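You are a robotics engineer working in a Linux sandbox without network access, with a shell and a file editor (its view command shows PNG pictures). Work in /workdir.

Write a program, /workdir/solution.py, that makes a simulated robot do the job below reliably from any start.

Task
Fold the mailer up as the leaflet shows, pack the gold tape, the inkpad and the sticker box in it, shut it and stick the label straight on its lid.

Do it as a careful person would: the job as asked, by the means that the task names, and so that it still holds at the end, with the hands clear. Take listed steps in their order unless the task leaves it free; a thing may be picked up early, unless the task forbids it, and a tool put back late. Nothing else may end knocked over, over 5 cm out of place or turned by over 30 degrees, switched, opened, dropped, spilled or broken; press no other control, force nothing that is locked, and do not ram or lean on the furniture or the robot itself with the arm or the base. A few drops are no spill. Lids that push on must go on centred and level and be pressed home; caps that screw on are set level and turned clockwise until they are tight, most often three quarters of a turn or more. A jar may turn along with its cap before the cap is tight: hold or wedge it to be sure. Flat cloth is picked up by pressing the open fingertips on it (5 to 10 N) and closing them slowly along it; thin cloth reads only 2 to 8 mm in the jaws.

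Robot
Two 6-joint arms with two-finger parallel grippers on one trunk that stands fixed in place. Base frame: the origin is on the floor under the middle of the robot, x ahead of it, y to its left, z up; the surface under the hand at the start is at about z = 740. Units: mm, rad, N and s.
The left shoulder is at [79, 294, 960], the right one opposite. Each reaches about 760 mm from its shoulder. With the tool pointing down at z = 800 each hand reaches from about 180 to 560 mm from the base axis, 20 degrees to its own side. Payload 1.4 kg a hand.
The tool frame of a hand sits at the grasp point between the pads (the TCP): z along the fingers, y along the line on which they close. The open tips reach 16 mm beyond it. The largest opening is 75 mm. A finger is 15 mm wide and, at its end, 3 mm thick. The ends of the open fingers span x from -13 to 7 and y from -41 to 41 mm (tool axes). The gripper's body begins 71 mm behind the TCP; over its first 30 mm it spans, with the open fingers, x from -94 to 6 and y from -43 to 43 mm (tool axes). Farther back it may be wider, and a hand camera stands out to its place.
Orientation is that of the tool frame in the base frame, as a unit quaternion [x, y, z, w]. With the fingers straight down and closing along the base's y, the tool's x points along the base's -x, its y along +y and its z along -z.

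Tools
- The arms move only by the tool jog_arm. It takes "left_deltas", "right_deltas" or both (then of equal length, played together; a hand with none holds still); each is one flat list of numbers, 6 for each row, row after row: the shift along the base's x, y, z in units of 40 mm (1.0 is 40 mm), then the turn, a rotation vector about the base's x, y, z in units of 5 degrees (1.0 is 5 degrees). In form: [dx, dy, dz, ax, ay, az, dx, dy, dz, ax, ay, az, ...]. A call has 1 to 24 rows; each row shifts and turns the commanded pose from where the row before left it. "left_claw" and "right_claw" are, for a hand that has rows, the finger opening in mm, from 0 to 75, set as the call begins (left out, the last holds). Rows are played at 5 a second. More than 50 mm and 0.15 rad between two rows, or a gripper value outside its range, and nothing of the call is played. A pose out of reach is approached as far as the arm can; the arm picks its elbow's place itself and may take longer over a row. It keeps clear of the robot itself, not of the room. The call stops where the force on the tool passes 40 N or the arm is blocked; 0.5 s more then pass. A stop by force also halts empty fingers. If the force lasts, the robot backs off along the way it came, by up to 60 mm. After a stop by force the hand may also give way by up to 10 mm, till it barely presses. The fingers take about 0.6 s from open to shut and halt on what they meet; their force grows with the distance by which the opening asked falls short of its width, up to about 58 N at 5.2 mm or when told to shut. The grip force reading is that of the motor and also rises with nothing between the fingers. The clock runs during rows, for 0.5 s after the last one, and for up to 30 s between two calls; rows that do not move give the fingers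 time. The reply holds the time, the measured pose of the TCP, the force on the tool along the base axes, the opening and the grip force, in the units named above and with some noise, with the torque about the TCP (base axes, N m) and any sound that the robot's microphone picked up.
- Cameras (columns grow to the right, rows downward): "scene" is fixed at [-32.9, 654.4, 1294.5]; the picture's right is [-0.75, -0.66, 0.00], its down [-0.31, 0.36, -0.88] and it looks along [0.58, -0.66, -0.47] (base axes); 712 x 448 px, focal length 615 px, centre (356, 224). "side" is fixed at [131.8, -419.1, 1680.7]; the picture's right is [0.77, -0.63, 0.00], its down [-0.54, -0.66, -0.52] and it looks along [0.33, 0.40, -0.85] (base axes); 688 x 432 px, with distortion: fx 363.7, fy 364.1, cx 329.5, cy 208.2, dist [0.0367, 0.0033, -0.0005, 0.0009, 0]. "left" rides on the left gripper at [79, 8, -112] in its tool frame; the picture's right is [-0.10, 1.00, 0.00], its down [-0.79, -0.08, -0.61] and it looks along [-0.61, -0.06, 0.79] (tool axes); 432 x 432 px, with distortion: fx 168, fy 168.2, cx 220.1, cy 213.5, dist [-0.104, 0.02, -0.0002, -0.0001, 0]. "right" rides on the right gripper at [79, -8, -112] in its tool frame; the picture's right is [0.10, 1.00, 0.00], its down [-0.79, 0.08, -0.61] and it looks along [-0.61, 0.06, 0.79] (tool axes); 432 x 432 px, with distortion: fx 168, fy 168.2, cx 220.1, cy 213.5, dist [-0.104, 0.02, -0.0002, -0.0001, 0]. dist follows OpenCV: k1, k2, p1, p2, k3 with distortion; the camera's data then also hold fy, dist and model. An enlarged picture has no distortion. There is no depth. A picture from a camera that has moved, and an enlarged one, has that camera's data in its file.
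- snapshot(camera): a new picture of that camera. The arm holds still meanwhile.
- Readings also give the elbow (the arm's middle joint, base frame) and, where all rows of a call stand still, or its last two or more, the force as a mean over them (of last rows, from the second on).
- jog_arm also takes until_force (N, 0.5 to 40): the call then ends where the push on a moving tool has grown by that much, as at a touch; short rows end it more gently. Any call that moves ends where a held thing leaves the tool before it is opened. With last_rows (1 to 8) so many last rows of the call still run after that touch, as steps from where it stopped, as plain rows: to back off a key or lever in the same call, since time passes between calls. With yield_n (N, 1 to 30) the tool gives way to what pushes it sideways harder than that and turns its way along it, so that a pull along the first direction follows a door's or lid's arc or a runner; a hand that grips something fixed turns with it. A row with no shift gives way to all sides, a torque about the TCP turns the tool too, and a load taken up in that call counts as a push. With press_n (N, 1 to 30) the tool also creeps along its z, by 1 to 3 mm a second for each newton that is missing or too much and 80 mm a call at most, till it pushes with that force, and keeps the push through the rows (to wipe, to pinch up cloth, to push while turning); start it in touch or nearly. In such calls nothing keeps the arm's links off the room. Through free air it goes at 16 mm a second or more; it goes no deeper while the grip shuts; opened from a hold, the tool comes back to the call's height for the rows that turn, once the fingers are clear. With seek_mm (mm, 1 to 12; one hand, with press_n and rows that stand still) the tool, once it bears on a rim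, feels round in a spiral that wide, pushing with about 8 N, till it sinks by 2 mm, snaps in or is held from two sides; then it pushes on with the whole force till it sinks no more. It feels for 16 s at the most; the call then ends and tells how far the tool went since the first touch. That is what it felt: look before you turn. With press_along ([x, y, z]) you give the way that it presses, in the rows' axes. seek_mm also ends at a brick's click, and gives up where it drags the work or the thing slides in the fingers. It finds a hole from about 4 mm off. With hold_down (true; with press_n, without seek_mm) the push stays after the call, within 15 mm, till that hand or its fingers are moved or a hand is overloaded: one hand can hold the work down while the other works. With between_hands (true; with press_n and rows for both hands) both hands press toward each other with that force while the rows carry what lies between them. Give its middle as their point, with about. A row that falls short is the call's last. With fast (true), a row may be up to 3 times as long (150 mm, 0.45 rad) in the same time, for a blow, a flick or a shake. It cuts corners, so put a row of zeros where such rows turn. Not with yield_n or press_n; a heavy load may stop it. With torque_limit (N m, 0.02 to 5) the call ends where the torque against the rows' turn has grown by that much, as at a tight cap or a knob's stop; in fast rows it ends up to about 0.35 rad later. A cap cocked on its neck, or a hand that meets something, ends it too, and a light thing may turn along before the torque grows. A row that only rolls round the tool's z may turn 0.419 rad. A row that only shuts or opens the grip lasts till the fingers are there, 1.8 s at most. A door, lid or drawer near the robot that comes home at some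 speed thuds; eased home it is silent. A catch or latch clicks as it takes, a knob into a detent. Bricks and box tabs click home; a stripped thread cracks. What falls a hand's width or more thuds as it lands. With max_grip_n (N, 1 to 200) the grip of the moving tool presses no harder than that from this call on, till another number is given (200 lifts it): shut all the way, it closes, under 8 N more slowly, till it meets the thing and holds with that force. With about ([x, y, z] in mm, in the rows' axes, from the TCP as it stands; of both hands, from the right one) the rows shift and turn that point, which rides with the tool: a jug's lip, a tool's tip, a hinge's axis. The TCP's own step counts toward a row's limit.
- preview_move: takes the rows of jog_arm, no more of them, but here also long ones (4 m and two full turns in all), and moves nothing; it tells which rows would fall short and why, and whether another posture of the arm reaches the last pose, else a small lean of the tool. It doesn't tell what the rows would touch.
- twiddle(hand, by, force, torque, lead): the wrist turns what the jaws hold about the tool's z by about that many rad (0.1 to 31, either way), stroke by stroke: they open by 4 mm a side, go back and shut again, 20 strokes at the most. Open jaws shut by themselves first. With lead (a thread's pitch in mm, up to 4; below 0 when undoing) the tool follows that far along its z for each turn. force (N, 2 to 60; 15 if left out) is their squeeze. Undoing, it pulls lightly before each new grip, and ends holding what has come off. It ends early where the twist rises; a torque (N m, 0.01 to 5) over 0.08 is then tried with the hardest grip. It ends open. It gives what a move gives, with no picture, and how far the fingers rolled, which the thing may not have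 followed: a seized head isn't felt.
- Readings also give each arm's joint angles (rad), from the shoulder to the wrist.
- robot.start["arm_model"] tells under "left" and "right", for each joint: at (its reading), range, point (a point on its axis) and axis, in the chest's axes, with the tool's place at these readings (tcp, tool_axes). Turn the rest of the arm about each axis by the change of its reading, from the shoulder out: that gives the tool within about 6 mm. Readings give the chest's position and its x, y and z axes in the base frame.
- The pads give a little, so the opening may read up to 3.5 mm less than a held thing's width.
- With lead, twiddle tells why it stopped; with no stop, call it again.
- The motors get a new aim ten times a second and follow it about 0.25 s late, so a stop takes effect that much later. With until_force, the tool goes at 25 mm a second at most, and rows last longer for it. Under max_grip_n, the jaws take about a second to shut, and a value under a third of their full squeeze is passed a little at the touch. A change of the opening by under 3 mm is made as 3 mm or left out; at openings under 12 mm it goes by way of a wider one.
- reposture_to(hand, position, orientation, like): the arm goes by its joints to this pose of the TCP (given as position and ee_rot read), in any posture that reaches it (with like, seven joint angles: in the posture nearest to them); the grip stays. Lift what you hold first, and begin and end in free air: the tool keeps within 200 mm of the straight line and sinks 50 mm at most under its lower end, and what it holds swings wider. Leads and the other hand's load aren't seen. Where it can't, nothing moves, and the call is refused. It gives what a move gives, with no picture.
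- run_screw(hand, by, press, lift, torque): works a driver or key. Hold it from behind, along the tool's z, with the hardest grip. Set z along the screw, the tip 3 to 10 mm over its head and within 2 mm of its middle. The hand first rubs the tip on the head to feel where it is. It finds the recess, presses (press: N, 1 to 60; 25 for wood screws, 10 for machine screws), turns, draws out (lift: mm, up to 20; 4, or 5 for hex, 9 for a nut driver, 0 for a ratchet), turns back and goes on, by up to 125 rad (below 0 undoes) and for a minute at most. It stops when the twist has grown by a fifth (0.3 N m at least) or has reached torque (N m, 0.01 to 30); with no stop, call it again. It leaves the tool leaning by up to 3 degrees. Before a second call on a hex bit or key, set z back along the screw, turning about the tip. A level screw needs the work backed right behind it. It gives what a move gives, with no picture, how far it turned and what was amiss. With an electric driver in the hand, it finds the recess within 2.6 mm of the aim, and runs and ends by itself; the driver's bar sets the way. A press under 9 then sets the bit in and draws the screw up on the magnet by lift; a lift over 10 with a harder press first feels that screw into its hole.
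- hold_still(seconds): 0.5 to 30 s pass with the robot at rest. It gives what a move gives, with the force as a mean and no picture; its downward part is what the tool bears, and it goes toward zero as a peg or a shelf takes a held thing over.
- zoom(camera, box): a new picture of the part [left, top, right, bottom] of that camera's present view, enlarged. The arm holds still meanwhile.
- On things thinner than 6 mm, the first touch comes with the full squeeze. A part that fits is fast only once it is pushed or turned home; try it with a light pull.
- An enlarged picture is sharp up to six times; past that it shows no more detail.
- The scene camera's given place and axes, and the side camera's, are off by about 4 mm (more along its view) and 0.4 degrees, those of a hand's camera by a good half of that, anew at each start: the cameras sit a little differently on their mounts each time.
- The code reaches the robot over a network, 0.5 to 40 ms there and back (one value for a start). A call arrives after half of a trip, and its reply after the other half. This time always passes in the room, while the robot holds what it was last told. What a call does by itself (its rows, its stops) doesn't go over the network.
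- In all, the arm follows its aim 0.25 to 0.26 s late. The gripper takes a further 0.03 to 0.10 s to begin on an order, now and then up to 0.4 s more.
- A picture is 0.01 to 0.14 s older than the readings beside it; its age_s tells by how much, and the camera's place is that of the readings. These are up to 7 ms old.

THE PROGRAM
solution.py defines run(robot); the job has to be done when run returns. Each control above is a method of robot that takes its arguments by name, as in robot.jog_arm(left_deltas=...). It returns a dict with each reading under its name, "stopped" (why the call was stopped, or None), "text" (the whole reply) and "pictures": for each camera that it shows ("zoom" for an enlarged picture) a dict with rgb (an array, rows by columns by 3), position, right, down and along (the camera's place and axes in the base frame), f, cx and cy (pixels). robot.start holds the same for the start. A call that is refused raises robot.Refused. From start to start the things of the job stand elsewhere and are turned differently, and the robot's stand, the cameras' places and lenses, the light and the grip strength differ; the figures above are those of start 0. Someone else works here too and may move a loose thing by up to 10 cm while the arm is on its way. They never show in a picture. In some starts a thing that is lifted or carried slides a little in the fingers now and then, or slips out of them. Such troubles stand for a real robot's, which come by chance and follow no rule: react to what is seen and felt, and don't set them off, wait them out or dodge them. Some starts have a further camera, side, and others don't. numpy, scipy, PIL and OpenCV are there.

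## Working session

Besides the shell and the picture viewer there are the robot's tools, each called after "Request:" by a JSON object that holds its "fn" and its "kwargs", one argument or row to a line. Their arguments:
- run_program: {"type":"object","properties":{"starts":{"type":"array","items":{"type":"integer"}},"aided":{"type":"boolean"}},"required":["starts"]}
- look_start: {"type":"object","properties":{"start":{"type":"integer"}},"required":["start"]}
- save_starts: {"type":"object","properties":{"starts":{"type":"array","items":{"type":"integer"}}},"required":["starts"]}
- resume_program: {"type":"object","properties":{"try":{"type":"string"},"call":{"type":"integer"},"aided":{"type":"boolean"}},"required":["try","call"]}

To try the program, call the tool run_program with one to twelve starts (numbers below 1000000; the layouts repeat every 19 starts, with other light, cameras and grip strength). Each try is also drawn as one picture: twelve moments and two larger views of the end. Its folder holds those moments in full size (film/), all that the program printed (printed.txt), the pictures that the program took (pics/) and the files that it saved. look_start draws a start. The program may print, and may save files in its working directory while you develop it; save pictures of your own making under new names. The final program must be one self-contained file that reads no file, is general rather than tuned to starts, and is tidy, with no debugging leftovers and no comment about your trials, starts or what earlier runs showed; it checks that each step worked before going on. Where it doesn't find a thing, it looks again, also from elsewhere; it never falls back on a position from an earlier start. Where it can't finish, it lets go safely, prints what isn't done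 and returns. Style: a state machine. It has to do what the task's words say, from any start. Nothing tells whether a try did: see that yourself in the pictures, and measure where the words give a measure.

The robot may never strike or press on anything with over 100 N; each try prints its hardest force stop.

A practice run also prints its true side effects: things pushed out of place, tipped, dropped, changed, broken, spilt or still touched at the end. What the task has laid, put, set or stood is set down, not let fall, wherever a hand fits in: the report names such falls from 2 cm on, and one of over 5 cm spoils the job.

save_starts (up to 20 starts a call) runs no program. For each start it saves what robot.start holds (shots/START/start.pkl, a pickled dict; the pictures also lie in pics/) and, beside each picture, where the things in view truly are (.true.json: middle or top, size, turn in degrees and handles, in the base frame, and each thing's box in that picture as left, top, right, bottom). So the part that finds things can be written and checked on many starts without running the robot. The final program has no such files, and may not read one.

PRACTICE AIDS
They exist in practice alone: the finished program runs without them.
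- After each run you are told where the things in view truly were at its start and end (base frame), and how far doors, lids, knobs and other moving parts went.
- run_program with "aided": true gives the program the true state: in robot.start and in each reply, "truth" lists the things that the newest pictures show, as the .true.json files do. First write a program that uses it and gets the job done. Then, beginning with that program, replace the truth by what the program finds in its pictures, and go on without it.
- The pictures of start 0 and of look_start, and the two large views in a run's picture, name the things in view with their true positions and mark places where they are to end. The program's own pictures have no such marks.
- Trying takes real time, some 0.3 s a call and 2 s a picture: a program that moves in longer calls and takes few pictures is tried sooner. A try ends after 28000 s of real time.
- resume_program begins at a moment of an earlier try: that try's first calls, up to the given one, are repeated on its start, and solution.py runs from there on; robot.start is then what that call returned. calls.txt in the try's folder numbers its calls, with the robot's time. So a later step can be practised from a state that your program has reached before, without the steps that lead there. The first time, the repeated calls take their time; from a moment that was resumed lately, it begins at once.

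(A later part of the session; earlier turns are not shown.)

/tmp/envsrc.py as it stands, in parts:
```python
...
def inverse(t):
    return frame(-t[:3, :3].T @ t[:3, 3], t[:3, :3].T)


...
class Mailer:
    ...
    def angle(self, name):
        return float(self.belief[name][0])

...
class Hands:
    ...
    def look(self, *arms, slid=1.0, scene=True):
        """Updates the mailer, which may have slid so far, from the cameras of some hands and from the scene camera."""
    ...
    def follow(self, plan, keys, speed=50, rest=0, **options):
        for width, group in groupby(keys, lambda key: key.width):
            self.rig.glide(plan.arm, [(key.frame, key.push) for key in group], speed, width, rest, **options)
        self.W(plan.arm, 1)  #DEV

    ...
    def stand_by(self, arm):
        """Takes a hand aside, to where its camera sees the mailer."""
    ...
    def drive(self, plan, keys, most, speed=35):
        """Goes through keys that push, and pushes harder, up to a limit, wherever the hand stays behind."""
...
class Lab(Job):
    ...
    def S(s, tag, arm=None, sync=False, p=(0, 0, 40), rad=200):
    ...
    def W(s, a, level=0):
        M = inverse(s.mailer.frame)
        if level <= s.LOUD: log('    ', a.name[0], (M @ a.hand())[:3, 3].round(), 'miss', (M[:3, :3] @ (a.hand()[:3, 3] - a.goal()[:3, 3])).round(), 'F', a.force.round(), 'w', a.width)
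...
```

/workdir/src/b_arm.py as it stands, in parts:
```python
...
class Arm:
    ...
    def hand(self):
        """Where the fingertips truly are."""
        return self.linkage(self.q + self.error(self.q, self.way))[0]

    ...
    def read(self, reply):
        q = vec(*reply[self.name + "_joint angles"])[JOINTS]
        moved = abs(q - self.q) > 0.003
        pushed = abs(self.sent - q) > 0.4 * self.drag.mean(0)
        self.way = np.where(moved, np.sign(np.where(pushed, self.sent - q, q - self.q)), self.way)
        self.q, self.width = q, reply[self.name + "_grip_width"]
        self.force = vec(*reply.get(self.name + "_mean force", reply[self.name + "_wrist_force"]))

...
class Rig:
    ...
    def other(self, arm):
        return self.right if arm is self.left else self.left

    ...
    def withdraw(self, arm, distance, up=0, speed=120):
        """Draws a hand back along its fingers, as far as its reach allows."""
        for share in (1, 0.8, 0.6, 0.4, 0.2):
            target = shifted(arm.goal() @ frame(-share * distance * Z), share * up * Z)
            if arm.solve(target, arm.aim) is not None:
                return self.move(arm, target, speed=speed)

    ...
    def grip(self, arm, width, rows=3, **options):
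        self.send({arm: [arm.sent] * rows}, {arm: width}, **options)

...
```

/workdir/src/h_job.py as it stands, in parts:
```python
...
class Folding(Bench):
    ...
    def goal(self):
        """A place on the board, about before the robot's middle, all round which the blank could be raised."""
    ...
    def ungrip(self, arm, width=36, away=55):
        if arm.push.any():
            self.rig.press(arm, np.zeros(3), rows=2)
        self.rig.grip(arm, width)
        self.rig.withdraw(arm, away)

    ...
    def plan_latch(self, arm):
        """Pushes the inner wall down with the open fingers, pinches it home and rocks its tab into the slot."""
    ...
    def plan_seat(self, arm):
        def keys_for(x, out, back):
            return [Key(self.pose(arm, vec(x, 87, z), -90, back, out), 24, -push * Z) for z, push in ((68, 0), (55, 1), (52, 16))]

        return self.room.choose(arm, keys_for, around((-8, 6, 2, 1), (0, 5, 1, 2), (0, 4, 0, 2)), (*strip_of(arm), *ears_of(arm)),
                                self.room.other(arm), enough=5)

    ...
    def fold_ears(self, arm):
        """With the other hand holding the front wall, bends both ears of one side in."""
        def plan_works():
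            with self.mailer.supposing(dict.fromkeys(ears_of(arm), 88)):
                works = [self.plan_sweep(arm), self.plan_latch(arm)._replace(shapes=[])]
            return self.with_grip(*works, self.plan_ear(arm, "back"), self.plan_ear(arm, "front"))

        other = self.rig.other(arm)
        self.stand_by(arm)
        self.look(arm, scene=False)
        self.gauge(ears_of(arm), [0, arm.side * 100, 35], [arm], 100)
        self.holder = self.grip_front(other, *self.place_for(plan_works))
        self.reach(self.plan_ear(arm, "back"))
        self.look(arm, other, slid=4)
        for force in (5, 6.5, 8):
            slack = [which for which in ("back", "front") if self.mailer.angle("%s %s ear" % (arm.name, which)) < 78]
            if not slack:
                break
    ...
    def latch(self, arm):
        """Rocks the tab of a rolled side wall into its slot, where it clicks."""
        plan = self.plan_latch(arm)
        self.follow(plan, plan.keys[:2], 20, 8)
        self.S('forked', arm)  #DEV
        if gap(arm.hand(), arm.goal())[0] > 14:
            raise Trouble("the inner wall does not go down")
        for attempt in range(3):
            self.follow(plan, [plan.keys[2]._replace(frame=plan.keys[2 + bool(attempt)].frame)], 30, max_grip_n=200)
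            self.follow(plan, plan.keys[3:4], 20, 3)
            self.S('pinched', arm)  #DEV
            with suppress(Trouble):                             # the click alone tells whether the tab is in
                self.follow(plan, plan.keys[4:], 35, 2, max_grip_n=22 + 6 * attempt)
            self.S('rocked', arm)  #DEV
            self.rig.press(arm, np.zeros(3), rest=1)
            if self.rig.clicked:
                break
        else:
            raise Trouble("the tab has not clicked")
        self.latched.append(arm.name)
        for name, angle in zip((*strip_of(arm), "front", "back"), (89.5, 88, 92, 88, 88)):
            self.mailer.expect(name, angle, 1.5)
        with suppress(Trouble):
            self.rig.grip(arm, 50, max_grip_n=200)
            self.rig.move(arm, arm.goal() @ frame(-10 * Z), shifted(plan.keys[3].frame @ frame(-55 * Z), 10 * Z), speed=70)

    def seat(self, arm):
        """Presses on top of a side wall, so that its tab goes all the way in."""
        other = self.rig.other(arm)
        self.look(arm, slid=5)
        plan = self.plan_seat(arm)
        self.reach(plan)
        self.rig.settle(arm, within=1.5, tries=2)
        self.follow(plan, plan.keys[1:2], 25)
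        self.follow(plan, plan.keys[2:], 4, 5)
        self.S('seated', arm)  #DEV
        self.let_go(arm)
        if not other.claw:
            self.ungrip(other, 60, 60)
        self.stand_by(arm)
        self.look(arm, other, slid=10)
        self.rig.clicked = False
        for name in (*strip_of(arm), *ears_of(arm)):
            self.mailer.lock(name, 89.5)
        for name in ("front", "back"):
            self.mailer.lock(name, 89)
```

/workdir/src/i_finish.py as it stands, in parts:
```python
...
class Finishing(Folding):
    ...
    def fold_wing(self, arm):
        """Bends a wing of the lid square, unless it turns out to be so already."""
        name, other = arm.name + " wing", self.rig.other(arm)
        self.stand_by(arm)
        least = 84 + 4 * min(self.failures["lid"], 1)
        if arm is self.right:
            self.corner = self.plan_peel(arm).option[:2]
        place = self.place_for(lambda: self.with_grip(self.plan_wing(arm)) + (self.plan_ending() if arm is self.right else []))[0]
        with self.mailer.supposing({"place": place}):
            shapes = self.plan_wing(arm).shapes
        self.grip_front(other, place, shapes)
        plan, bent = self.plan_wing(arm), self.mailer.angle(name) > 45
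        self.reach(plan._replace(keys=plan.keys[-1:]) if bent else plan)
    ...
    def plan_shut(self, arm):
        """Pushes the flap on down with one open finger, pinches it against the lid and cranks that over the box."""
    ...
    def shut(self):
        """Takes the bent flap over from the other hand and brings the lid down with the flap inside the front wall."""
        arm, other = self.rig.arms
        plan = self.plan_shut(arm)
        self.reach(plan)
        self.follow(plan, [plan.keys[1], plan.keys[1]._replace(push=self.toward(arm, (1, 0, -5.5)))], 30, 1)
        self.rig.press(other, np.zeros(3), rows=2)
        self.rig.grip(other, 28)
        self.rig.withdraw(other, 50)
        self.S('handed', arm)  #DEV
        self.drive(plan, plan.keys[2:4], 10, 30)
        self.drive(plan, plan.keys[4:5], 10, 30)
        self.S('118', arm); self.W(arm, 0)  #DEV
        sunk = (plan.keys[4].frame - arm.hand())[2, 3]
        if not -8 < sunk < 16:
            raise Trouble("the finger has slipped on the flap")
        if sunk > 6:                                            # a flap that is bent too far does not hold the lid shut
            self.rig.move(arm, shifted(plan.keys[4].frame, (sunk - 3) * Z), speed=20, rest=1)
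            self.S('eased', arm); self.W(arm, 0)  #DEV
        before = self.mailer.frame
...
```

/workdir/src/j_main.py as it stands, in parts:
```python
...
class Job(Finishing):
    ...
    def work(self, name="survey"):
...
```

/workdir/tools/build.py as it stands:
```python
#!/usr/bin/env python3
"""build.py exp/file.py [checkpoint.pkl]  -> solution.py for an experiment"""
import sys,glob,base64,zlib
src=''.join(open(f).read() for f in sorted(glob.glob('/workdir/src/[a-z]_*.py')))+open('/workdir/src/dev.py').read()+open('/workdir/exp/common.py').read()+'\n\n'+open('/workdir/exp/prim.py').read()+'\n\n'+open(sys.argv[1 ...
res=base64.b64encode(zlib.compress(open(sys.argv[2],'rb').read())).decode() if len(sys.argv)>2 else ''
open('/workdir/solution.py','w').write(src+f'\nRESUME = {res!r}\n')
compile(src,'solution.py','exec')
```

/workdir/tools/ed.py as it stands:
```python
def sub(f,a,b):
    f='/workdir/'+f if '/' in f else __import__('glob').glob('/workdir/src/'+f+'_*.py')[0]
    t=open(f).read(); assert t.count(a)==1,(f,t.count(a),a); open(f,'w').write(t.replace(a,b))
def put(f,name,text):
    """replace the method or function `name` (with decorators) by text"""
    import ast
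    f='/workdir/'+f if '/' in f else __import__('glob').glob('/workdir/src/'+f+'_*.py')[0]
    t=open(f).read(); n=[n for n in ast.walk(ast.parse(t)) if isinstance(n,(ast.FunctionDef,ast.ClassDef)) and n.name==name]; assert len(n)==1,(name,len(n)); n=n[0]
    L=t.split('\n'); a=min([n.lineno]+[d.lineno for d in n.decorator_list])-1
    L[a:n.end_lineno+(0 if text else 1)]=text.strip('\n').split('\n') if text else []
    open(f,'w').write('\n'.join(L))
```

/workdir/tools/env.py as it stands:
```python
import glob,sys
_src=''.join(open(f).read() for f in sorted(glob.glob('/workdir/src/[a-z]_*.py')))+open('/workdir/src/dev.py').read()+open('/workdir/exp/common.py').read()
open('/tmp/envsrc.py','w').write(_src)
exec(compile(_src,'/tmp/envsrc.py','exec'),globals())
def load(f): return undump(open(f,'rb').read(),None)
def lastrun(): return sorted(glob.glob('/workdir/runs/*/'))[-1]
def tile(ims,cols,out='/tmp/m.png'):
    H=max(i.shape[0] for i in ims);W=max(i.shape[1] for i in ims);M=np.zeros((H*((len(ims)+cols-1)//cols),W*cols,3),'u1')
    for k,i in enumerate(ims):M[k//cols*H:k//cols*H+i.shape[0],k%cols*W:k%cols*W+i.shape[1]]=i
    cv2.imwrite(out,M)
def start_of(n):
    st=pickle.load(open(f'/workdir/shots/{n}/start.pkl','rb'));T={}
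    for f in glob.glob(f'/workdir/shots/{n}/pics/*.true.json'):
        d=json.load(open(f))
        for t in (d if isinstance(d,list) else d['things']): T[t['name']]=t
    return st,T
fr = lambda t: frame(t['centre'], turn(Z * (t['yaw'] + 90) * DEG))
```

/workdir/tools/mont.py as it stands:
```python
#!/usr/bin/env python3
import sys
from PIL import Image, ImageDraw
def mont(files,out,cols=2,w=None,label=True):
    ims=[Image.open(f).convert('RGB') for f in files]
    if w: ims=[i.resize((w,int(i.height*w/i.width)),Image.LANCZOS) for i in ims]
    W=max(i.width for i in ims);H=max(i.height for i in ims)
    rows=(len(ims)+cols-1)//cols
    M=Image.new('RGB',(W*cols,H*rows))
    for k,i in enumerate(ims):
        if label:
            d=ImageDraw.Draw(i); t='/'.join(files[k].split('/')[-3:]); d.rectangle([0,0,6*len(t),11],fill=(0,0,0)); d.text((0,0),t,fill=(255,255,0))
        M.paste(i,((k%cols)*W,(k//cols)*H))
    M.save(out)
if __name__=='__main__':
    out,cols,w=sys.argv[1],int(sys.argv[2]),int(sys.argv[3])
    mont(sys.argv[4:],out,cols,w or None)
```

Request:
{"fn": "resume_program", "kwargs": {
  "try": "103_start122",
  "call": 337,
  "aided": true
}}

```text
start 122: the program ran to its end; ended at 676 s after 15 calls; force stops 0; side effects: swap box right dust is still touched; swap box left side is still touched; swap box left inner is still touched; picture: runs/104_start122/film.png
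truly, at the start (base frame, mm): mailer middle [315.0, 128.0, 753.0], turned -90.0 degrees; gold tape middle [540.0, 476.0, 760.0], turned 146.0 degrees; mailer inside top [319.0, 128.0, 755.0], turned -90.0 degrees; inkpad middle [412.0, 494.0, 760.0], turned -84.0 degrees; sticker box middle [542.0, 311.0, 760.0], turned -161.0 degrees; label middle [420.0, -161.0, 827.0], turned -90.0 degrees; mailer right front ear middle [240.0, 18.0, 753.0], turned to -0.0 degrees (shut 90.0, open 0.0); mailer right outer wall middle [315.0, 12.0, 753.0], turned to 0.0 degrees (shut 90.0, open 0.0); mailer right wall top middle [315.0, -17.0, 753.0], turned to -0.0 degrees (shut 90.0, open 0.0); mailer right inner wall middle [315.0, -45.0, 753.0], turned to -0.0 degrees (shut 90.0, open 0.0); mailer front wall middle [238.0, 128.0, 753.0], turned to 0.0 degrees (shut 90.0, open 0.0); mailer right back ear middle [391.0, 19.0, 753.0], turned to 0.0 degrees (shut 90.0, open 0.0); mailer back wall middle [392.0, 129.0, 753.0], turned to -0.0 degrees (shut 90.0, open 0.0); blue project board middle [388.0, 129.0, 746.0], turned -90.0 degrees; mailer left front ear middle [238.0, 238.0, 753.0], turned to -0.0 degrees (shut 90.0, open 0.0); mailer left inner wall middle [314.0, 302.0, 753.0], turned to -0.0 degrees (shut 90.0, open 0.0)
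truly, at the end (base frame, mm): mailer middle [349.0, 11.0, 754.0], turned -108.0 degrees; gold tape middle [540.0, 476.0, 760.0], turned 146.0 degrees; mailer inside top [353.0, 9.0, 755.0], turned -108.0 degrees; inkpad middle [412.0, 493.0, 760.0], turned -84.0 degrees; sticker box middle [542.0, 311.0, 760.0], turned -161.0 degrees; label middle [420.0, -162.0, 827.0], turned -90.0 degrees; mailer left front ear middle [347.0, 103.0, 780.0], turned to 90.0 degrees (shut 90.0, open 0.0); mailer left outer wall middle [378.0, 96.0, 780.0], turned to 90.5 degrees (shut 90.0, open 0.0); mailer left inner wall middle [376.0, 90.0, 782.0], turned to 100.5 degrees (shut 90.0, open 0.0); mailer right lid wing middle [365.0, -98.0, 855.0], turned to -6.1 degrees (shut 90.0, open 0.0); mailer left wall top middle [377.0, 93.0, 806.0], turned to 80.0 degrees (shut 90.0, open 0.0); blue project board middle [388.0, 128.0, 746.0], turned -90.0 degrees; mailer front wall middle [298.0, 27.0, 779.0], turned to 84.9 degrees (shut 90.0, open 0.0); mailer left lid wing middle [426.0, 88.0, 856.0], turned to -0.0 degrees (shut 90.0, open 0.0); mailer lid middle [395.0, -5.0, 855.0], turned to 4.7 degrees (shut 90.0, open 0.0); mailer tuck flap middle [389.0, -4.0, 926.0], turned to 0.6 degrees (shut 90.0, open 0.0)
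truly, parts that move: mailer right front ear turns from 90 (shut) to 0 (open) degrees: -0 at the start, -17.7 to -0 on the way, -5.6 at the end; mailer right outer wall turns from 90 (shut) to 0 (open) degrees: 0 at the start, 0 to 1.4 on the way, 1 at the end; mailer right wall top turns from 90 (shut) to 0 (open) degrees: -0 at the start, -0 to -0 on the way, -0 at the end; mailer right inner wall turns from 90 (shut) to 0 (open) degrees: -0 at the start, -0 to -0 on the way, -0 at the end; mailer front wall turns from 90 (shut) to 0 (open) degrees: 0 at the start, 0 to 142.5 on the way, 84.9 at the end; mailer right back ear turns from 90 (shut) to 0 (open) degrees: 0 at the start, -8.1 to 0.1 on the way, -1.1 at the end; mailer back wall turns from 90 (shut) to 0 (open) degrees: -0 at the start, -0 to 140.1 on the way, 79.4 at the end; mailer left front ear turns from 90 (shut) to 0 (open) degrees: -0 at the start, -17.7 to 148.4 on the way, 90 at the end
```

```bash
cd /workdir && cat runs/104_start122/log.txt | cut -c1-200; ls runs/104_start122/pics | tail; tools/mont.py /tmp/m.png 2 800 $(ls runs/104_start122/pics/*.png | sort -t/ -k4 -n | tail -4)
```

```text
[0.6,0.4,2.2,0.1,1.7,0.2] [0.6,0.4,2.2,0.2,1.7,0.2] [0.6,0.1,2.1,0.4,1.2,-0.8] False
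[0.7,0.5,2.1,0.2,1.9,0.3] [0.7,0.5,2.1,0.3,1.9,0.2] [0.6,0.1,2.1,0.4,1.2,-0.8] False
   ! 349 the left forearm leant on something, up to 17 N
   ! 349 heard: click
   ! 349 stopped in row 6 (left hand): the arm was blocked; the commanded pose is now the measured one
[0.7,0.5,2.1,0.3,1.9,0.3] [0.7,0.5,2.1,0.3,1.9,0.3] [0.5,0.1,2.1,0.4,1.2,-0.8] True
388_side.json
388_side.png
389_right.json
389_right.png
391_scene.json
391_scene.png
392_side.json
392_side.png
393_right.json
393_right.png
```

View /tmp/m.png

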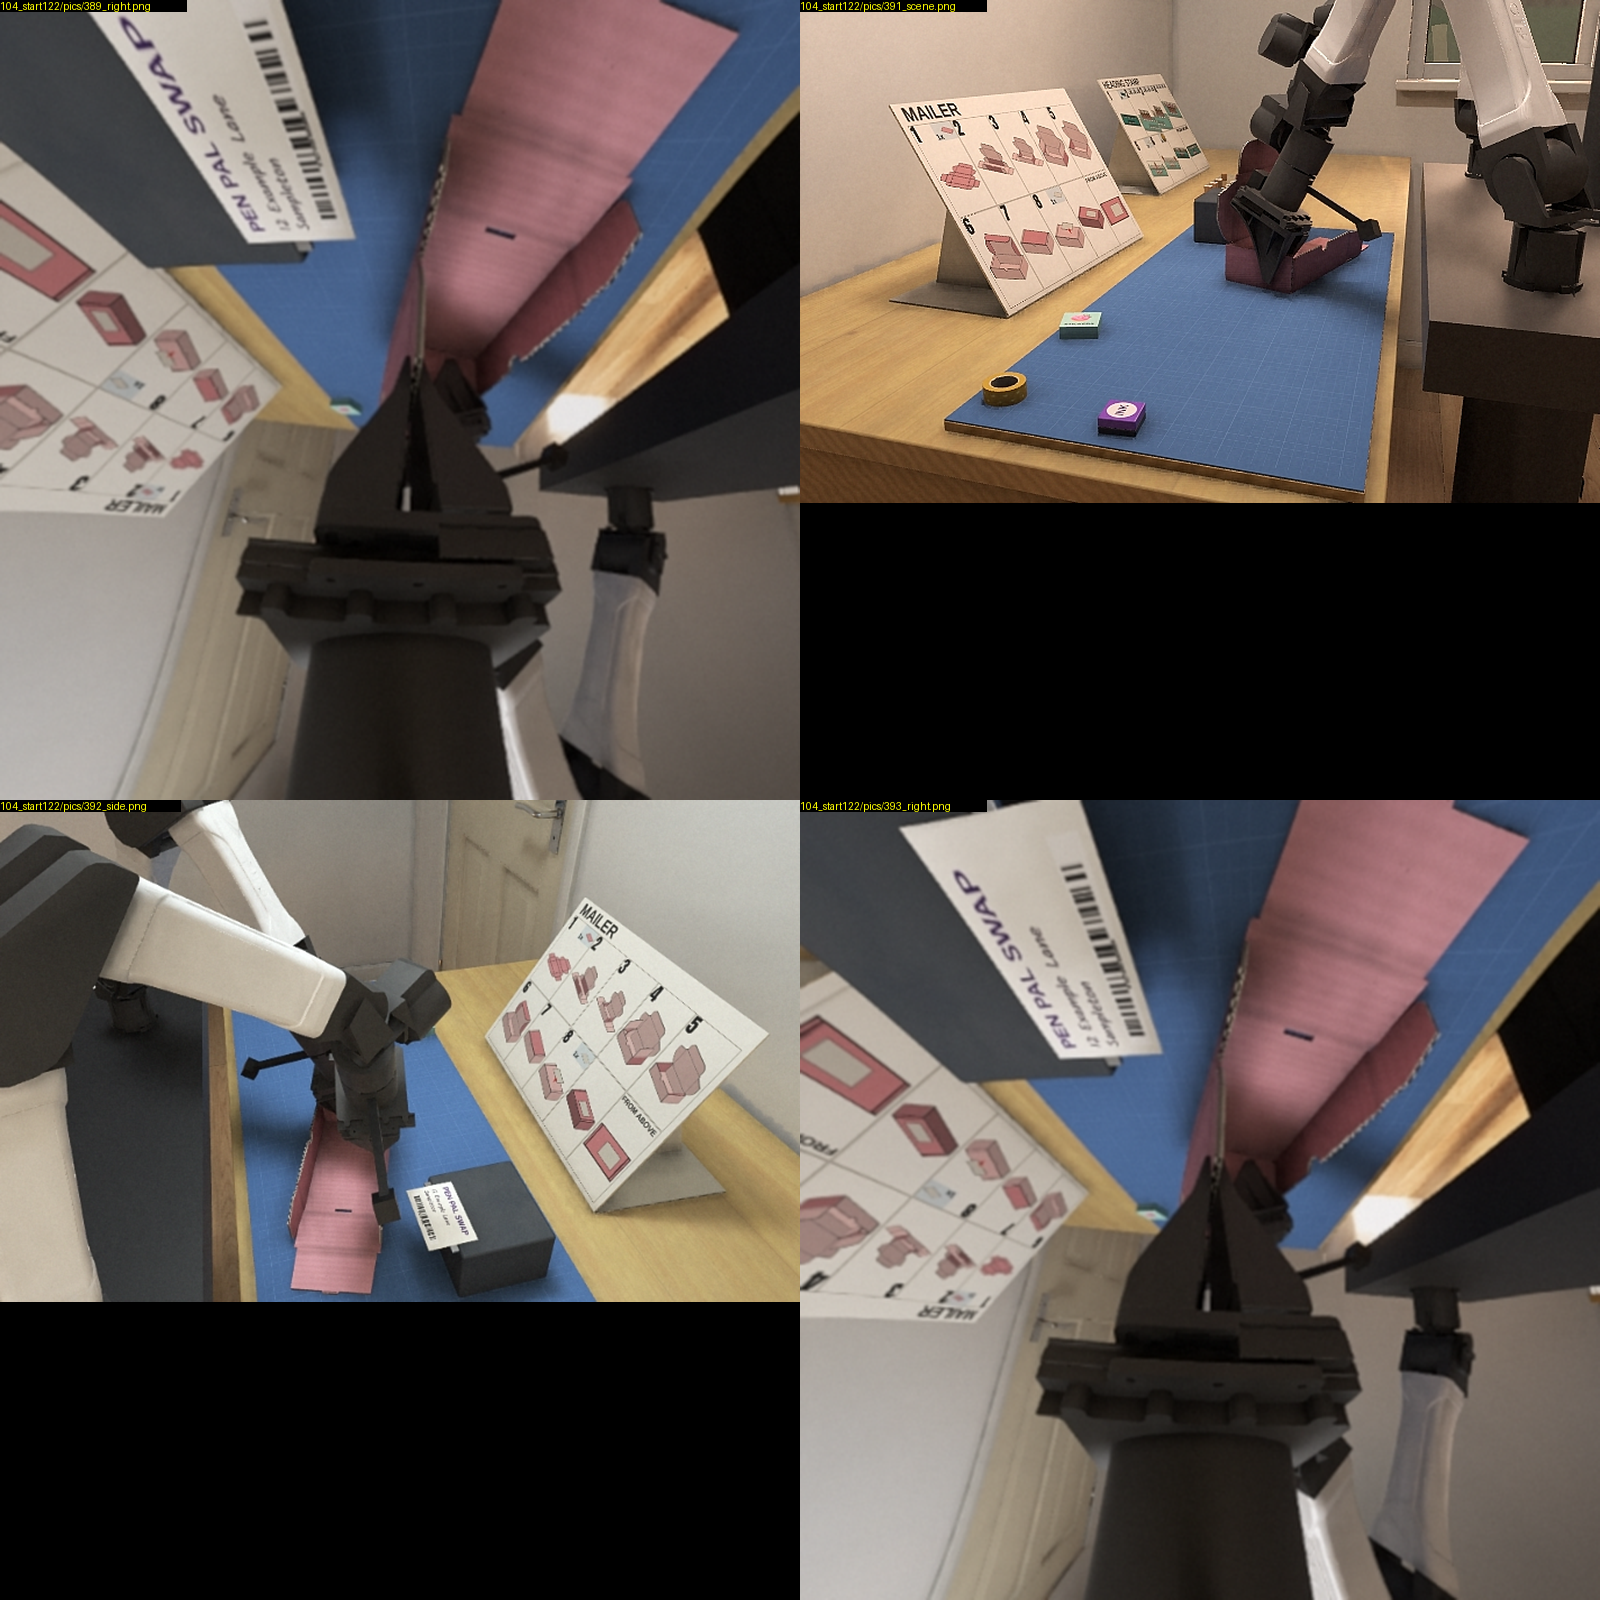

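```bash
cd /workdir && cat > /tmp/e.py <<'E'
exec(open('/workdir/tools/ed.py').read())
sub('h','''        plan = self.plan_latch(arm)
        self.follow(plan, plan.keys[:2], 20, 8)''','''        plan, other = self.plan_latch(arm), self.rig.other(arm)
        self.follow(plan, plan.keys[:2], 20, 8)''')
sub('h','''            self.S('pinched', arm)  #DEV
''','''            self.S('pinched', arm)  #DEV
            if not other.claw:                                  # it has propped the back wall
                self.ungrip(other, 60, 60)
                self.stand_by(other)
''')
sub('h','''        if not other.claw:
            self.ungrip(other, 60, 60)
        self.stand_by(arm)
        self.look(arm, other, slid=10)''','''        self.stand_by(arm)
        self.look(arm, self.rig.other(arm), slid=10)''')
sub('h','''        other = self.rig.other(arm)
        self.look(arm, slid=5)
        plan = self.plan_seat(arm)''','''        self.look(arm, slid=5)
        plan = self.plan_seat(arm)''')
E
python3 /tmp/e.py; cat > exp/e2.py <<'E'
def experiment(s, rig, L, R):
    rig.clicked = False
    s.work("left tab")
E
tools/build.py exp/e2.py runs/103_start122/ck_left_tab.pkl
```

```text
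(no output)
```

Request:
{"fn": "resume_program", "kwargs": {
  "try": "103_start122",
  "call": 337,
  "aided": true
}}

```text
start 122: the program ran to its end; ended at 1671 s after 506 calls; force stops 0; side effects: none; picture: runs/105_start122/film.png
truly, at the start (base frame, mm): mailer middle [315.0, 128.0, 753.0], turned -90.0 degrees; gold tape middle [540.0, 476.0, 760.0], turned 146.0 degrees; mailer inside top [319.0, 128.0, 755.0], turned -90.0 degrees; inkpad middle [412.0, 494.0, 760.0], turned -84.0 degrees; sticker box middle [542.0, 311.0, 760.0], turned -161.0 degrees; label middle [420.0, -161.0, 827.0], turned -90.0 degrees; mailer right front ear middle [240.0, 18.0, 753.0], turned to -0.0 degrees (shut 90.0, open 0.0); mailer right outer wall middle [315.0, 12.0, 753.0], turned to 0.0 degrees (shut 90.0, open 0.0); mailer right wall top middle [315.0, -17.0, 753.0], turned to -0.0 degrees (shut 90.0, open 0.0); mailer right inner wall middle [315.0, -45.0, 753.0], turned to -0.0 degrees (shut 90.0, open 0.0); mailer front wall middle [238.0, 128.0, 753.0], turned to 0.0 degrees (shut 90.0, open 0.0); mailer right back ear middle [391.0, 19.0, 753.0], turned to 0.0 degrees (shut 90.0, open 0.0); mailer back wall middle [392.0, 129.0, 753.0], turned to -0.0 degrees (shut 90.0, open 0.0); blue project board middle [388.0, 129.0, 746.0], turned -90.0 degrees; mailer left front ear middle [238.0, 238.0, 753.0], turned to -0.0 degrees (shut 90.0, open 0.0); mailer left inner wall middle [314.0, 302.0, 753.0], turned to -0.0 degrees (shut 90.0, open 0.0)
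truly, at the end (base frame, mm): mailer middle [412.0, 19.0, 753.0], turned -92.0 degrees; mailer inside top [416.0, 19.0, 755.0], turned -92.0 degrees; sticker box middle [409.0, 52.0, 763.0], turned 86.0 degrees; label middle [415.0, 24.0, 804.0], turned -92.0 degrees; mailer left wall top middle [416.0, 107.0, 804.0], turned to 93.0 degrees (shut 90.0, open 0.0); mailer right wall top middle [409.0, -69.0, 804.0], turned to 91.3 degrees (shut 90.0, open 0.0); mailer left front ear middle [387.0, 108.0, 778.0], turned to 89.4 degrees (shut 90.0, open 0.0); label feeder middle [475.0, -161.0, 789.0], turned -90.0 degrees; mailer right front ear middle [379.0, -67.0, 778.0], turned to 89.4 degrees (shut 90.0, open 0.0); mailer left outer wall middle [416.0, 110.0, 779.0], turned to 89.5 degrees (shut 90.0, open 0.0); mailer right outer wall middle [409.0, -72.0, 779.0], turned to 89.4 degrees (shut 90.0, open 0.0); mailer left lid wing middle [416.0, 99.0, 784.0], turned to 88.7 degrees (shut 90.0, open 0.0); mailer left inner wall middle [416.0, 103.0, 779.0], turned to 86.2 degrees (shut 90.0, open 0.0); mailer right inner wall middle [409.0, -65.0, 780.0], turned to 87.8 degrees (shut 90.0, open 0.0); blue project board middle [388.0, 128.0, 746.0], turned -90.0 degrees; mailer right back ear middle [438.0, -70.0, 777.0], turned to 89.4 degrees (shut 90.0, open 0.0)
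truly, parts that move: mailer right front ear turns from 90 (shut) to 0 (open) degrees: -0 at the start, -5.6 to 142.5 on the way, 89.4 at the end; mailer right outer wall turns from 90 (shut) to 0 (open) degrees: 0 at the start, 0 to 90.5 on the way, 89.4 at the end; mailer right wall top turns from 90 (shut) to 0 (open) degrees: -0 at the start, -0 to 99.3 on the way, 91.3 at the end; mailer right inner wall turns from 90 (shut) to 0 (open) degrees: -0 at the start, -0 to 108.6 on the way, 87.8 at the end; mailer front wall turns from 90 (shut) to 0 (open) degrees: 0 at the start, 0 to 91.4 on the way, 89.3 at the end; mailer right back ear turns from 90 (shut) to 0 (open) degrees: 0 at the start, -1.1 to 135.1 on the way, 89.4 at the end; mailer back wall turns from 90 (shut) to 0 (open) degrees: -0 at the start, -0 to 91.5 on the way, 91.2 at the end; mailer left front ear turns from 90 (shut) to 0 (open) degrees: -0 at the start, -0 to 90 on the way, 89.4 at the end
lid: the finger has slipped on the flap
```

```bash
cd /workdir && cat > exp/e2.py <<'E'
def experiment(s, rig, L, R):
    rig.clicked = False
    s.work("lid")
E
tools/build.py exp/e2.py runs/103_start126/ck_lid.pkl; head -20 runs/105_start122/log.txt | cut -c1-200; grep "TROUBLE\|^   !" runs/105_start122/log.txt | cut -c1-150
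```

```text
== left_tab 337 t 0
#339 forked LT=89 LI=69 [343,18,753,-17,0]
#342 pinched LO=90 LT=69 LI=111 [346,17,754,-17,0]
   ! 346 heard: click
#347 rocked back=90 lid=1 LT=81 LI=99 RW=-0 [337,6,753,-21,0]
== left_seat 350 t 685
#352 saw 0.92 front=88 LFE=89(97) LT=80(88) LI=99(92) at [338,10,-21] err [-0.1,1.2,-0.3]
#360 seated LT=93 LI=86 [338,10,753,-21,0]
#366 saw 0.93  LFE=89(98) LT=93(86) at [338,10,-21] err [-0.5,-1.9,-0.5]
== right_ears 366 t 708
#368 saw 0.88  LT=93(89) LI=86(90) at [338,10,-21] err [-0.3,-1.6,-0.6]
#369 gauge right front ear -6.0 0.12 true -5.6
#369 gauge right back ear 0.0 0.20 true -1.1
place [330,215,12] -8.2
#379 saw 0.83  LT=93(89) LI=86(90) at [329,217,11] err [0.9,-1.6,-0.3]
#394 bent 141 F 1.2 RBE=135 [329,217,753,11,0]
#410 bent 144 F 1.4 RFE=142 RBE=80 [329,217,753,11,0]
#415 saw 0.79 RFE=84 LT=93(89) LI=86(90) RFE=84(88) at [329,217,11] err [0.8,-2.5,-0.3]
#416 gauge right front ear 88.0 0.19 true 84.5
#416 gauge right back ear 84.0 0.16 true 80.2
   ! 346 heard: click
   ! 431 stopped in row 8 (right hand): the held thing left the tool; the commanded pose is now the measured one
   ! 446 heard: click
TROUBLE <run_path>.Trouble: the finger has slipped on the flap shut:2657
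   ! 738 stopped in row 3 (left hand): the held thing left the tool; the commanded pose is now the measured one
```

Request:
{"fn": "resume_program", "kwargs": {
  "try": "103_start126",
  "call": 605,
  "aided": true
}}

```text
start 126: the program ran to its end; ended at 1379 s after 117 calls; force stops 0; side effects: none; picture: runs/106_start126/film.png
truly, at the start (base frame, mm): mailer middle [298.0, 86.0, 753.0], turned -80.0 degrees; gold tape middle [523.0, 436.0, 760.0], turned 12.0 degrees; mailer inside top [302.0, 87.0, 755.0], turned -80.0 degrees; inkpad middle [418.0, 355.0, 760.0], turned -14.0 degrees; sticker box middle [348.0, 364.0, 760.0], turned -39.0 degrees; label middle [371.0, -214.0, 827.0], turned -93.0 degrees; mailer right front ear middle [244.0, -35.0, 753.0], turned to -0.0 degrees (shut 90.0, open 0.0); mailer right outer wall middle [319.0, -29.0, 753.0], turned to 0.0 degrees (shut 90.0, open 0.0); mailer right wall top middle [324.0, -57.0, 753.0], turned to -0.0 degrees (shut 90.0, open 0.0); mailer front wall middle [223.0, 72.0, 753.0], turned to 0.0 degrees (shut 90.0, open 0.0); mailer right inner wall middle [329.0, -85.0, 753.0], turned to -0.0 degrees (shut 90.0, open 0.0); mailer right back ear middle [392.0, -8.0, 753.0], turned to 0.0 degrees (shut 90.0, open 0.0); blue project board middle [355.0, 77.0, 746.0], turned -93.0 degrees; mailer back wall middle [374.0, 100.0, 753.0], turned to -0.0 degrees (shut 90.0, open 0.0); mailer left front ear middle [204.0, 180.0, 753.0], turned to -0.0 degrees (shut 90.0, open 0.0); mailer right lid wing middle [467.0, 17.0, 753.0], turned to 0.0 degrees (shut 90.0, open 0.0)
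truly, at the end (base frame, mm): mailer middle [424.0, 54.0, 753.0], turned -93.0 degrees; gold tape middle [421.0, 7.0, 763.0], turned -81.0 degrees; mailer inside top [428.0, 54.0, 755.0], turned -93.0 degrees; inkpad middle [425.0, 47.0, 763.0], turned -93.0 degrees; sticker box middle [426.0, 91.0, 763.0], turned -93.0 degrees; label middle [422.0, 54.0, 804.0], turned -95.0 degrees; label feeder middle [426.0, -217.0, 789.0], turned -93.0 degrees; mailer left wall top middle [430.0, 142.0, 804.0], turned to 91.8 degrees (shut 90.0, open 0.0); mailer right wall top middle [419.0, -33.0, 804.0], turned to 91.5 degrees (shut 90.0, open 0.0); mailer left front ear middle [400.0, 143.0, 778.0], turned to 89.4 degrees (shut 90.0, open 0.0); mailer right front ear middle [390.0, -32.0, 778.0], turned to 89.4 degrees (shut 90.0, open 0.0); mailer left outer wall middle [430.0, 145.0, 779.0], turned to 89.4 degrees (shut 90.0, open 0.0); mailer right outer wall middle [419.0, -37.0, 779.0], turned to 89.4 degrees (shut 90.0, open 0.0); mailer left lid wing middle [430.0, 134.0, 784.0], turned to 88.7 degrees (shut 90.0, open 0.0); mailer left inner wall middle [429.0, 138.0, 780.0], turned to 87.4 degrees (shut 90.0, open 0.0); mailer right inner wall middle [419.0, -30.0, 780.0], turned to 87.7 degrees (shut 90.0, open 0.0)
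truly, parts that move: mailer right front ear turns from 90 (shut) to 0 (open) degrees: -0 at the start, -14.7 to 143.7 on the way, 89.4 at the end; mailer right outer wall turns from 90 (shut) to 0 (open) degrees: 0 at the start, -0.1 to 90.5 on the way, 89.4 at the end; mailer right wall top turns from 90 (shut) to 0 (open) degrees: -0 at the start, -0 to 99.9 on the way, 91.5 at the end; mailer front wall turns from 90 (shut) to 0 (open) degrees: 0 at the start, 0 to 141.7 on the way, 89.2 at the end; mailer right inner wall turns from 90 (shut) to 0 (open) degrees: -0 at the start, -0 to 109.6 on the way, 87.7 at the end; mailer right back ear turns from 90 (shut) to 0 (open) degrees: 0 at the start, -27.8 to 141.3 on the way, 89.4 at the end; mailer back wall turns from 90 (shut) to 0 (open) degrees: -0 at the start, -0 to 148.3 on the way, 91.3 at the end; mailer left front ear turns from 90 (shut) to 0 (open) degrees: -0 at the start, -14.7 to 153.4 on the way, 89.4 at the end
```

```bash
cd /workdir; head -16 runs/106_start126/log.txt | cut -c1-200; echo; sed -n '/^== flap /,/^== peel/p' runs/105_start122/log.txt | cut -c1-180
```

```text
== lid 605 t 0
#611 handed  [432,52,758,-1,5]
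#615 118 lid=2 flap=132 [432,52,755,-1,2]
     l [39,28,134] miss [-3,3,-7] F [-1,1,5] w 25.7
#617 eased  [432,52,753,-1,0]
     l [39,28,135] miss [-4,3,-10] F [-4,2,-0] w 26.1
#622 saw 0.92  flap=131(126) at [432,51,-1] err [0.4,-0.8,0.3]
#624 cranked lid=74 flap=127 [426,54,753,0,0]
#626 saw 0.91   at [426,54,0] err [0,0.4,-0.5]
#629 taken over lid=76 [426,54,753,0,0]
#632 out back=91 lid=80 flap=98 [431,53,753,-4,0]
#634 down lid=91 flap=88 [431,53,753,-4,0]
#636 pressed  [431,53,753,-4,0]
#642 saw 0.91   at [431,53,-4] err [-0.3,0.5,0.1]
== peel_label 642 t 1229
#647 label 1.02@-158 [1,-0.2,0,0]

== flap 616 t 1244
#620 saw 0.86  LT=93(89) LI=86(90) at [430,51,-1] err [-0.9,-0.2,0.1]
#627 saw 0.81 lid=5 flap=78 lid=5(-1) at [430,51,-1] err [0.6,1.3,0.2]
lid by hand -0.1
== lid 627 t 1262
#633 handed flap=48 [420,44,753,-7,0]
#639 118 lid=3 flap=44 [417,45,753,-5,0]
     l [47,30,150] miss [5,5,9] F [2,2,12] w 25.5
TROUBLE <run_path>.Trouble: the finger has slipped on the flap shut:2657
#652 saw 0.90  LT=93(89) at [411,47,-2] err [-0.2,-0.9,0.2]
== left_wing1 652 t 1303
place [405,20,0] -2.6
#665 saw 0.86 RT=91 LT=93(89) at [405,20,0] err [0.1,0.5,-0.3]
#666 gauge left wing 88.0 0.13 true 88.2
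#673 saw 0.90 flap=40 LT=93(89) at [405,20,0] err [0.3,1.2,-0.3]
#674 gauge left wing 88.0 0.13 true 88.2
== right_wing1 674 t 1368
plan plan_dabs l [-80,16] room -6 aim 3
plan plan_dabs l [-80,8] room -3 aim 2
place [405,20,0] -2.6
plan plan_shut l [25,30,64] room -0 trunk 10
plan plan_shut l [25,30,64] room -0 trunk 10
#687 saw 0.90  LT=93(89) RW=86(82) at [405,18,-1] err [-0.4,1.1,0.2]
#688 gauge right wing 86.0 0.15 true 85.6
#694 twisted RW=82 [405,18,754,-1,0]
#701 held lid=-3 RW=144 [405,18,753,-1,0]
#709 saw 0.87 RW=86 LW=88(84) at [405,18,-1] err [0.7,0.3,0.2]
#710 gauge right wing 88.0 0.14 true 85.7
== place_box1 710 t 1456
== flap1 710 t 1456
#713 saw 0.88  LT=93(89) at [405,18,-1] err [0.4,1,0.1]
#720 saw 0.83 lid=1 flap=76  at [406,18,-1] err [-0.1,3.3,0.2]
lid by hand -1.5
== lid1 720 t 1472
#726 handed  [406,18,753,-1,0]
#730 118 lid=4 flap=128 [406,18,753,-1,0]
     l [35,28,131] miss [-5,3,-10] F [4,-2,5] w 25.8
#732 eased  [407,19,753,0,0]
     l [35,30,133] miss [-5,5,-15] F [-1,-0,1] w 26.0
#737 saw 0.86 flap=124 LT=93(89) at [408,19,0] err [0.5,-0,0]
   ! 738 stopped in row 3 (left hand): the held thing left the tool; the commanded pose is now the measured one
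#740 cranked lid=75 flap=111 [408,20,753,0,0]
#742 saw 0.85  flap=110(124) LT=93(89) at [408,20,0] err [0.7,0.1,0.2]
#746 taken over lid=77 RW=88 [409,20,753,0,0]
#749 out lid=80 flap=98 [413,19,753,-2,0]
#751 down lid=92 flap=88 [413,19,753,-2,0]
#753 pressed  [413,19,753,-2,0]
#759 saw 0.86  lid=92(86) LT=93(89) at [413,19,-2] err [-0.3,-0.9,-0.2]
== peel_label 759 t 1524
```

```bash
cd /workdir && sed -n 280,305p runs/105_start122/calls.txt | tr '\n' ';' | cut -c1-900; ls runs/105_start122/pics/*.png | sed 's/.*\///' | sort -n | awk -F_ '$1>=655 && $1<=700' | tr '\n' ' '; head -3 runs/105_start122/calls.txt; wc -l runs/105_start122/calls.txt
```

```text
280 570.0 s snapshot;281 572.6 s jog_arm;282 574.1 s jog_arm;283 579.6 s jog_arm;284 580.6 s jog_arm;285 581.9 s jog_arm;286 583.5 s jog_arm;287 585.0 s jog_arm;288 586.7 s jog_arm;289 588.1 s jog_arm;290 589.2 s jog_arm;291 590.3 s jog_arm;292 591.5 s jog_arm;293 592.6 s jog_arm;294 593.3 s jog_arm;295 601.8 s hold_still;296 601.9 s snapshot;297 603.8 s jog_arm;298 605.3 s jog_arm;299 605.4 s zoom;300 605.4 s snapshot;301 605.4 s snapshot;302 606.6 s zoom;303 613.1 s jog_arm;304 615.4 s jog_arm;305 618.7 s jog_arm;
660_right.png 666_zoom.png 667_right.png 668_left.png 669_zoom.png 672_zoom.png 673_right.png 678_zoom.png 679_right.png 680_left.png 686_left.png 693_left.png 1 0.1 s snapshot
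2 0.1 s snapshot
3 0.1 s snapshot
843 runs/105_start122/calls.txt
```

```bash
cd /workdir/runs/105_start122/pics && /workdir/tools/mont.py /tmp/m.png 3 520 678_zoom.png 679_right.png 680_left.png 686_left.png 693_left.png; cd /workdir; cat > /tmp/a.py <<'E'
exec(open('/workdir/tools/env.py').read())
for f in ['105_start122/ck_lid.pkl','105_start122/ck_lid1.pkl','103_start126/ck_lid.pkl','103_start114/ck_lid.pkl','103_start127/ck_lid.pkl']:
    s=load('/workdir/runs/'+f)[0]
    p=s.plan_shut(s.left); M=inverse(s.mailer.frame)
    print(f,p.option,round(p.merit,1),'flap %.0f lid %.1f back %.0f'%tuple(s.mailer.angle(n) for n in ('flap','lid','back')),[(M@k.frame)[:3,3].round().tolist() for k in p.keys[:5]],'R',(M@s.right.hand())[:3,3].round(),(M@s.right.goal())[:3,3].round())
E
python3 /tmp/a.py
```

```text
105_start122/ck_lid.pkl [25. 30. 66.] 4.9 flap 77 lid -0.1 back 89 [[49.0, 25.0, 179.0], [49.0, 25.0, 164.0], [47.0, 25.0, 156.0], [47.0, 25.0, 149.0], [42.0, 25.0, 141.0]] R [ 33. -41. 156.] [ 31. -41. 155.]
105_start122/ck_lid1.pkl [25. 35. 64.] 3.5 flap 78 lid -1.5 back 91 [[47.0, 25.0, 178.0], [47.0, 25.0, 163.0], [45.0, 25.0, 156.0], [45.0, 25.0, 149.0], [40.0, 25.0, 141.0]] R [ 31. -40. 155.] [ 33. -42. 157.]
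103_start126/ck_lid.pkl [25. 35. 66.] 4.4 flap 84 lid 0.2 back 89 [[48.0, 25.0, 176.0], [48.0, 25.0, 161.0], [47.0, 25.0, 155.0], [47.0, 25.0, 150.0], [43.0, 25.0, 141.0]] R [ 33. -39. 156.] [ 32. -39. 155.]
103_start114/ck_lid.pkl [25. 30. 66.] 5.9 flap 78 lid -2.1 back 89 [[52.0, 25.0, 178.0], [52.0, 25.0, 163.0], [50.0, 25.0, 156.0], [50.0, 25.0, 149.0], [45.0, 25.0, 141.0]] R [ 36. -40. 154.] [ 34. -36. 157.]
103_start127/ck_lid.pkl [25. 30. 66.] 7.7 flap 79 lid 0.1 back 89 [[49.0, 25.0, 178.0], [49.0, 25.0, 163.0], [47.0, 25.0, 156.0], [47.0, 25.0, 149.0], [42.0, 25.0, 141.0]] R [ 33. -40. 154.] [ 32. -39. 155.]
```

View /tmp/m.png

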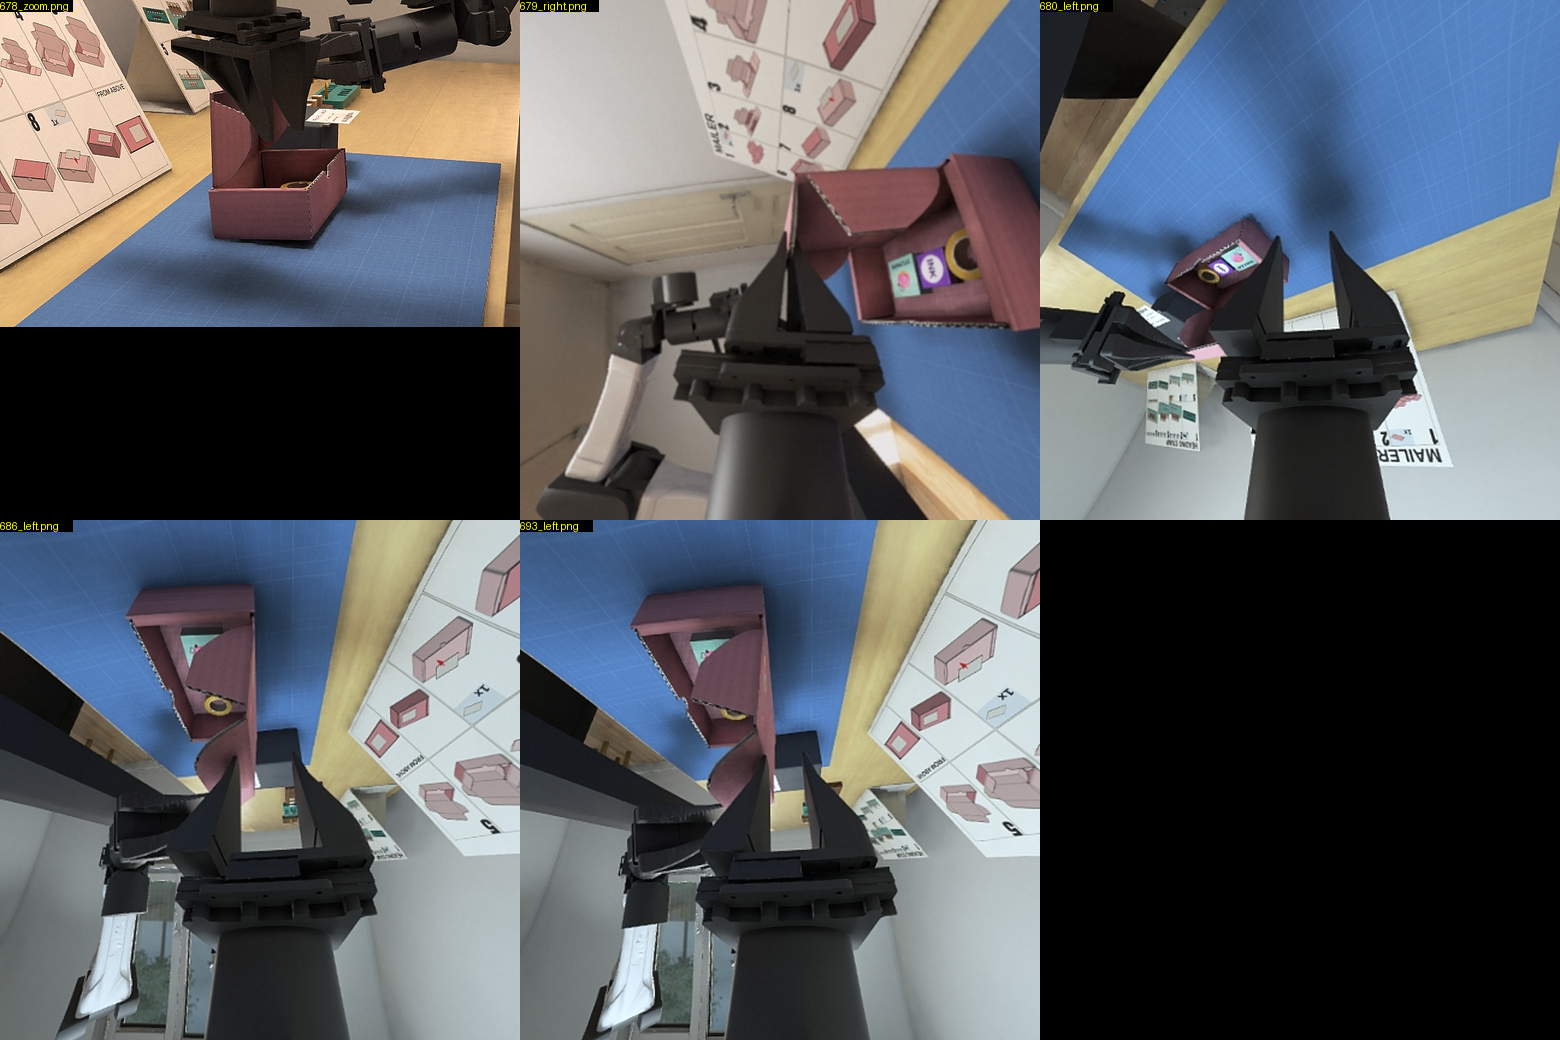

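```bash
cd /workdir && cat > /tmp/e.py <<'E'
exec(open('/workdir/tools/ed.py').read())
sub('i','''        self.rig.grip(other, 28)
        self.rig.withdraw(other, 50)
        self.S('handed', arm)  #DEV
        self.drive(plan, plan.keys[2:4], 10, 30)
''','''        self.rig.grip(other, 34)
        self.S('opened', arm); self.W(arm, 0)  #DEV
        self.drive(plan, plan.keys[2:3], 10, 30)
        self.S('taken', arm); self.W(arm, 0)  #DEV
        self.rig.withdraw(other, 50)
        self.S('handed', arm)  #DEV
        self.drive(plan, plan.keys[3:4], 10, 30)
''')
E
python3 /tmp/e.py; cat > exp/e2.py <<'E'
def experiment(s, rig, L, R):
    s.STOP = "peel label"
    s.work("lid")
E
tools/build.py exp/e2.py runs/105_start122/ck_lid.pkl
```

```text
(no output)
```

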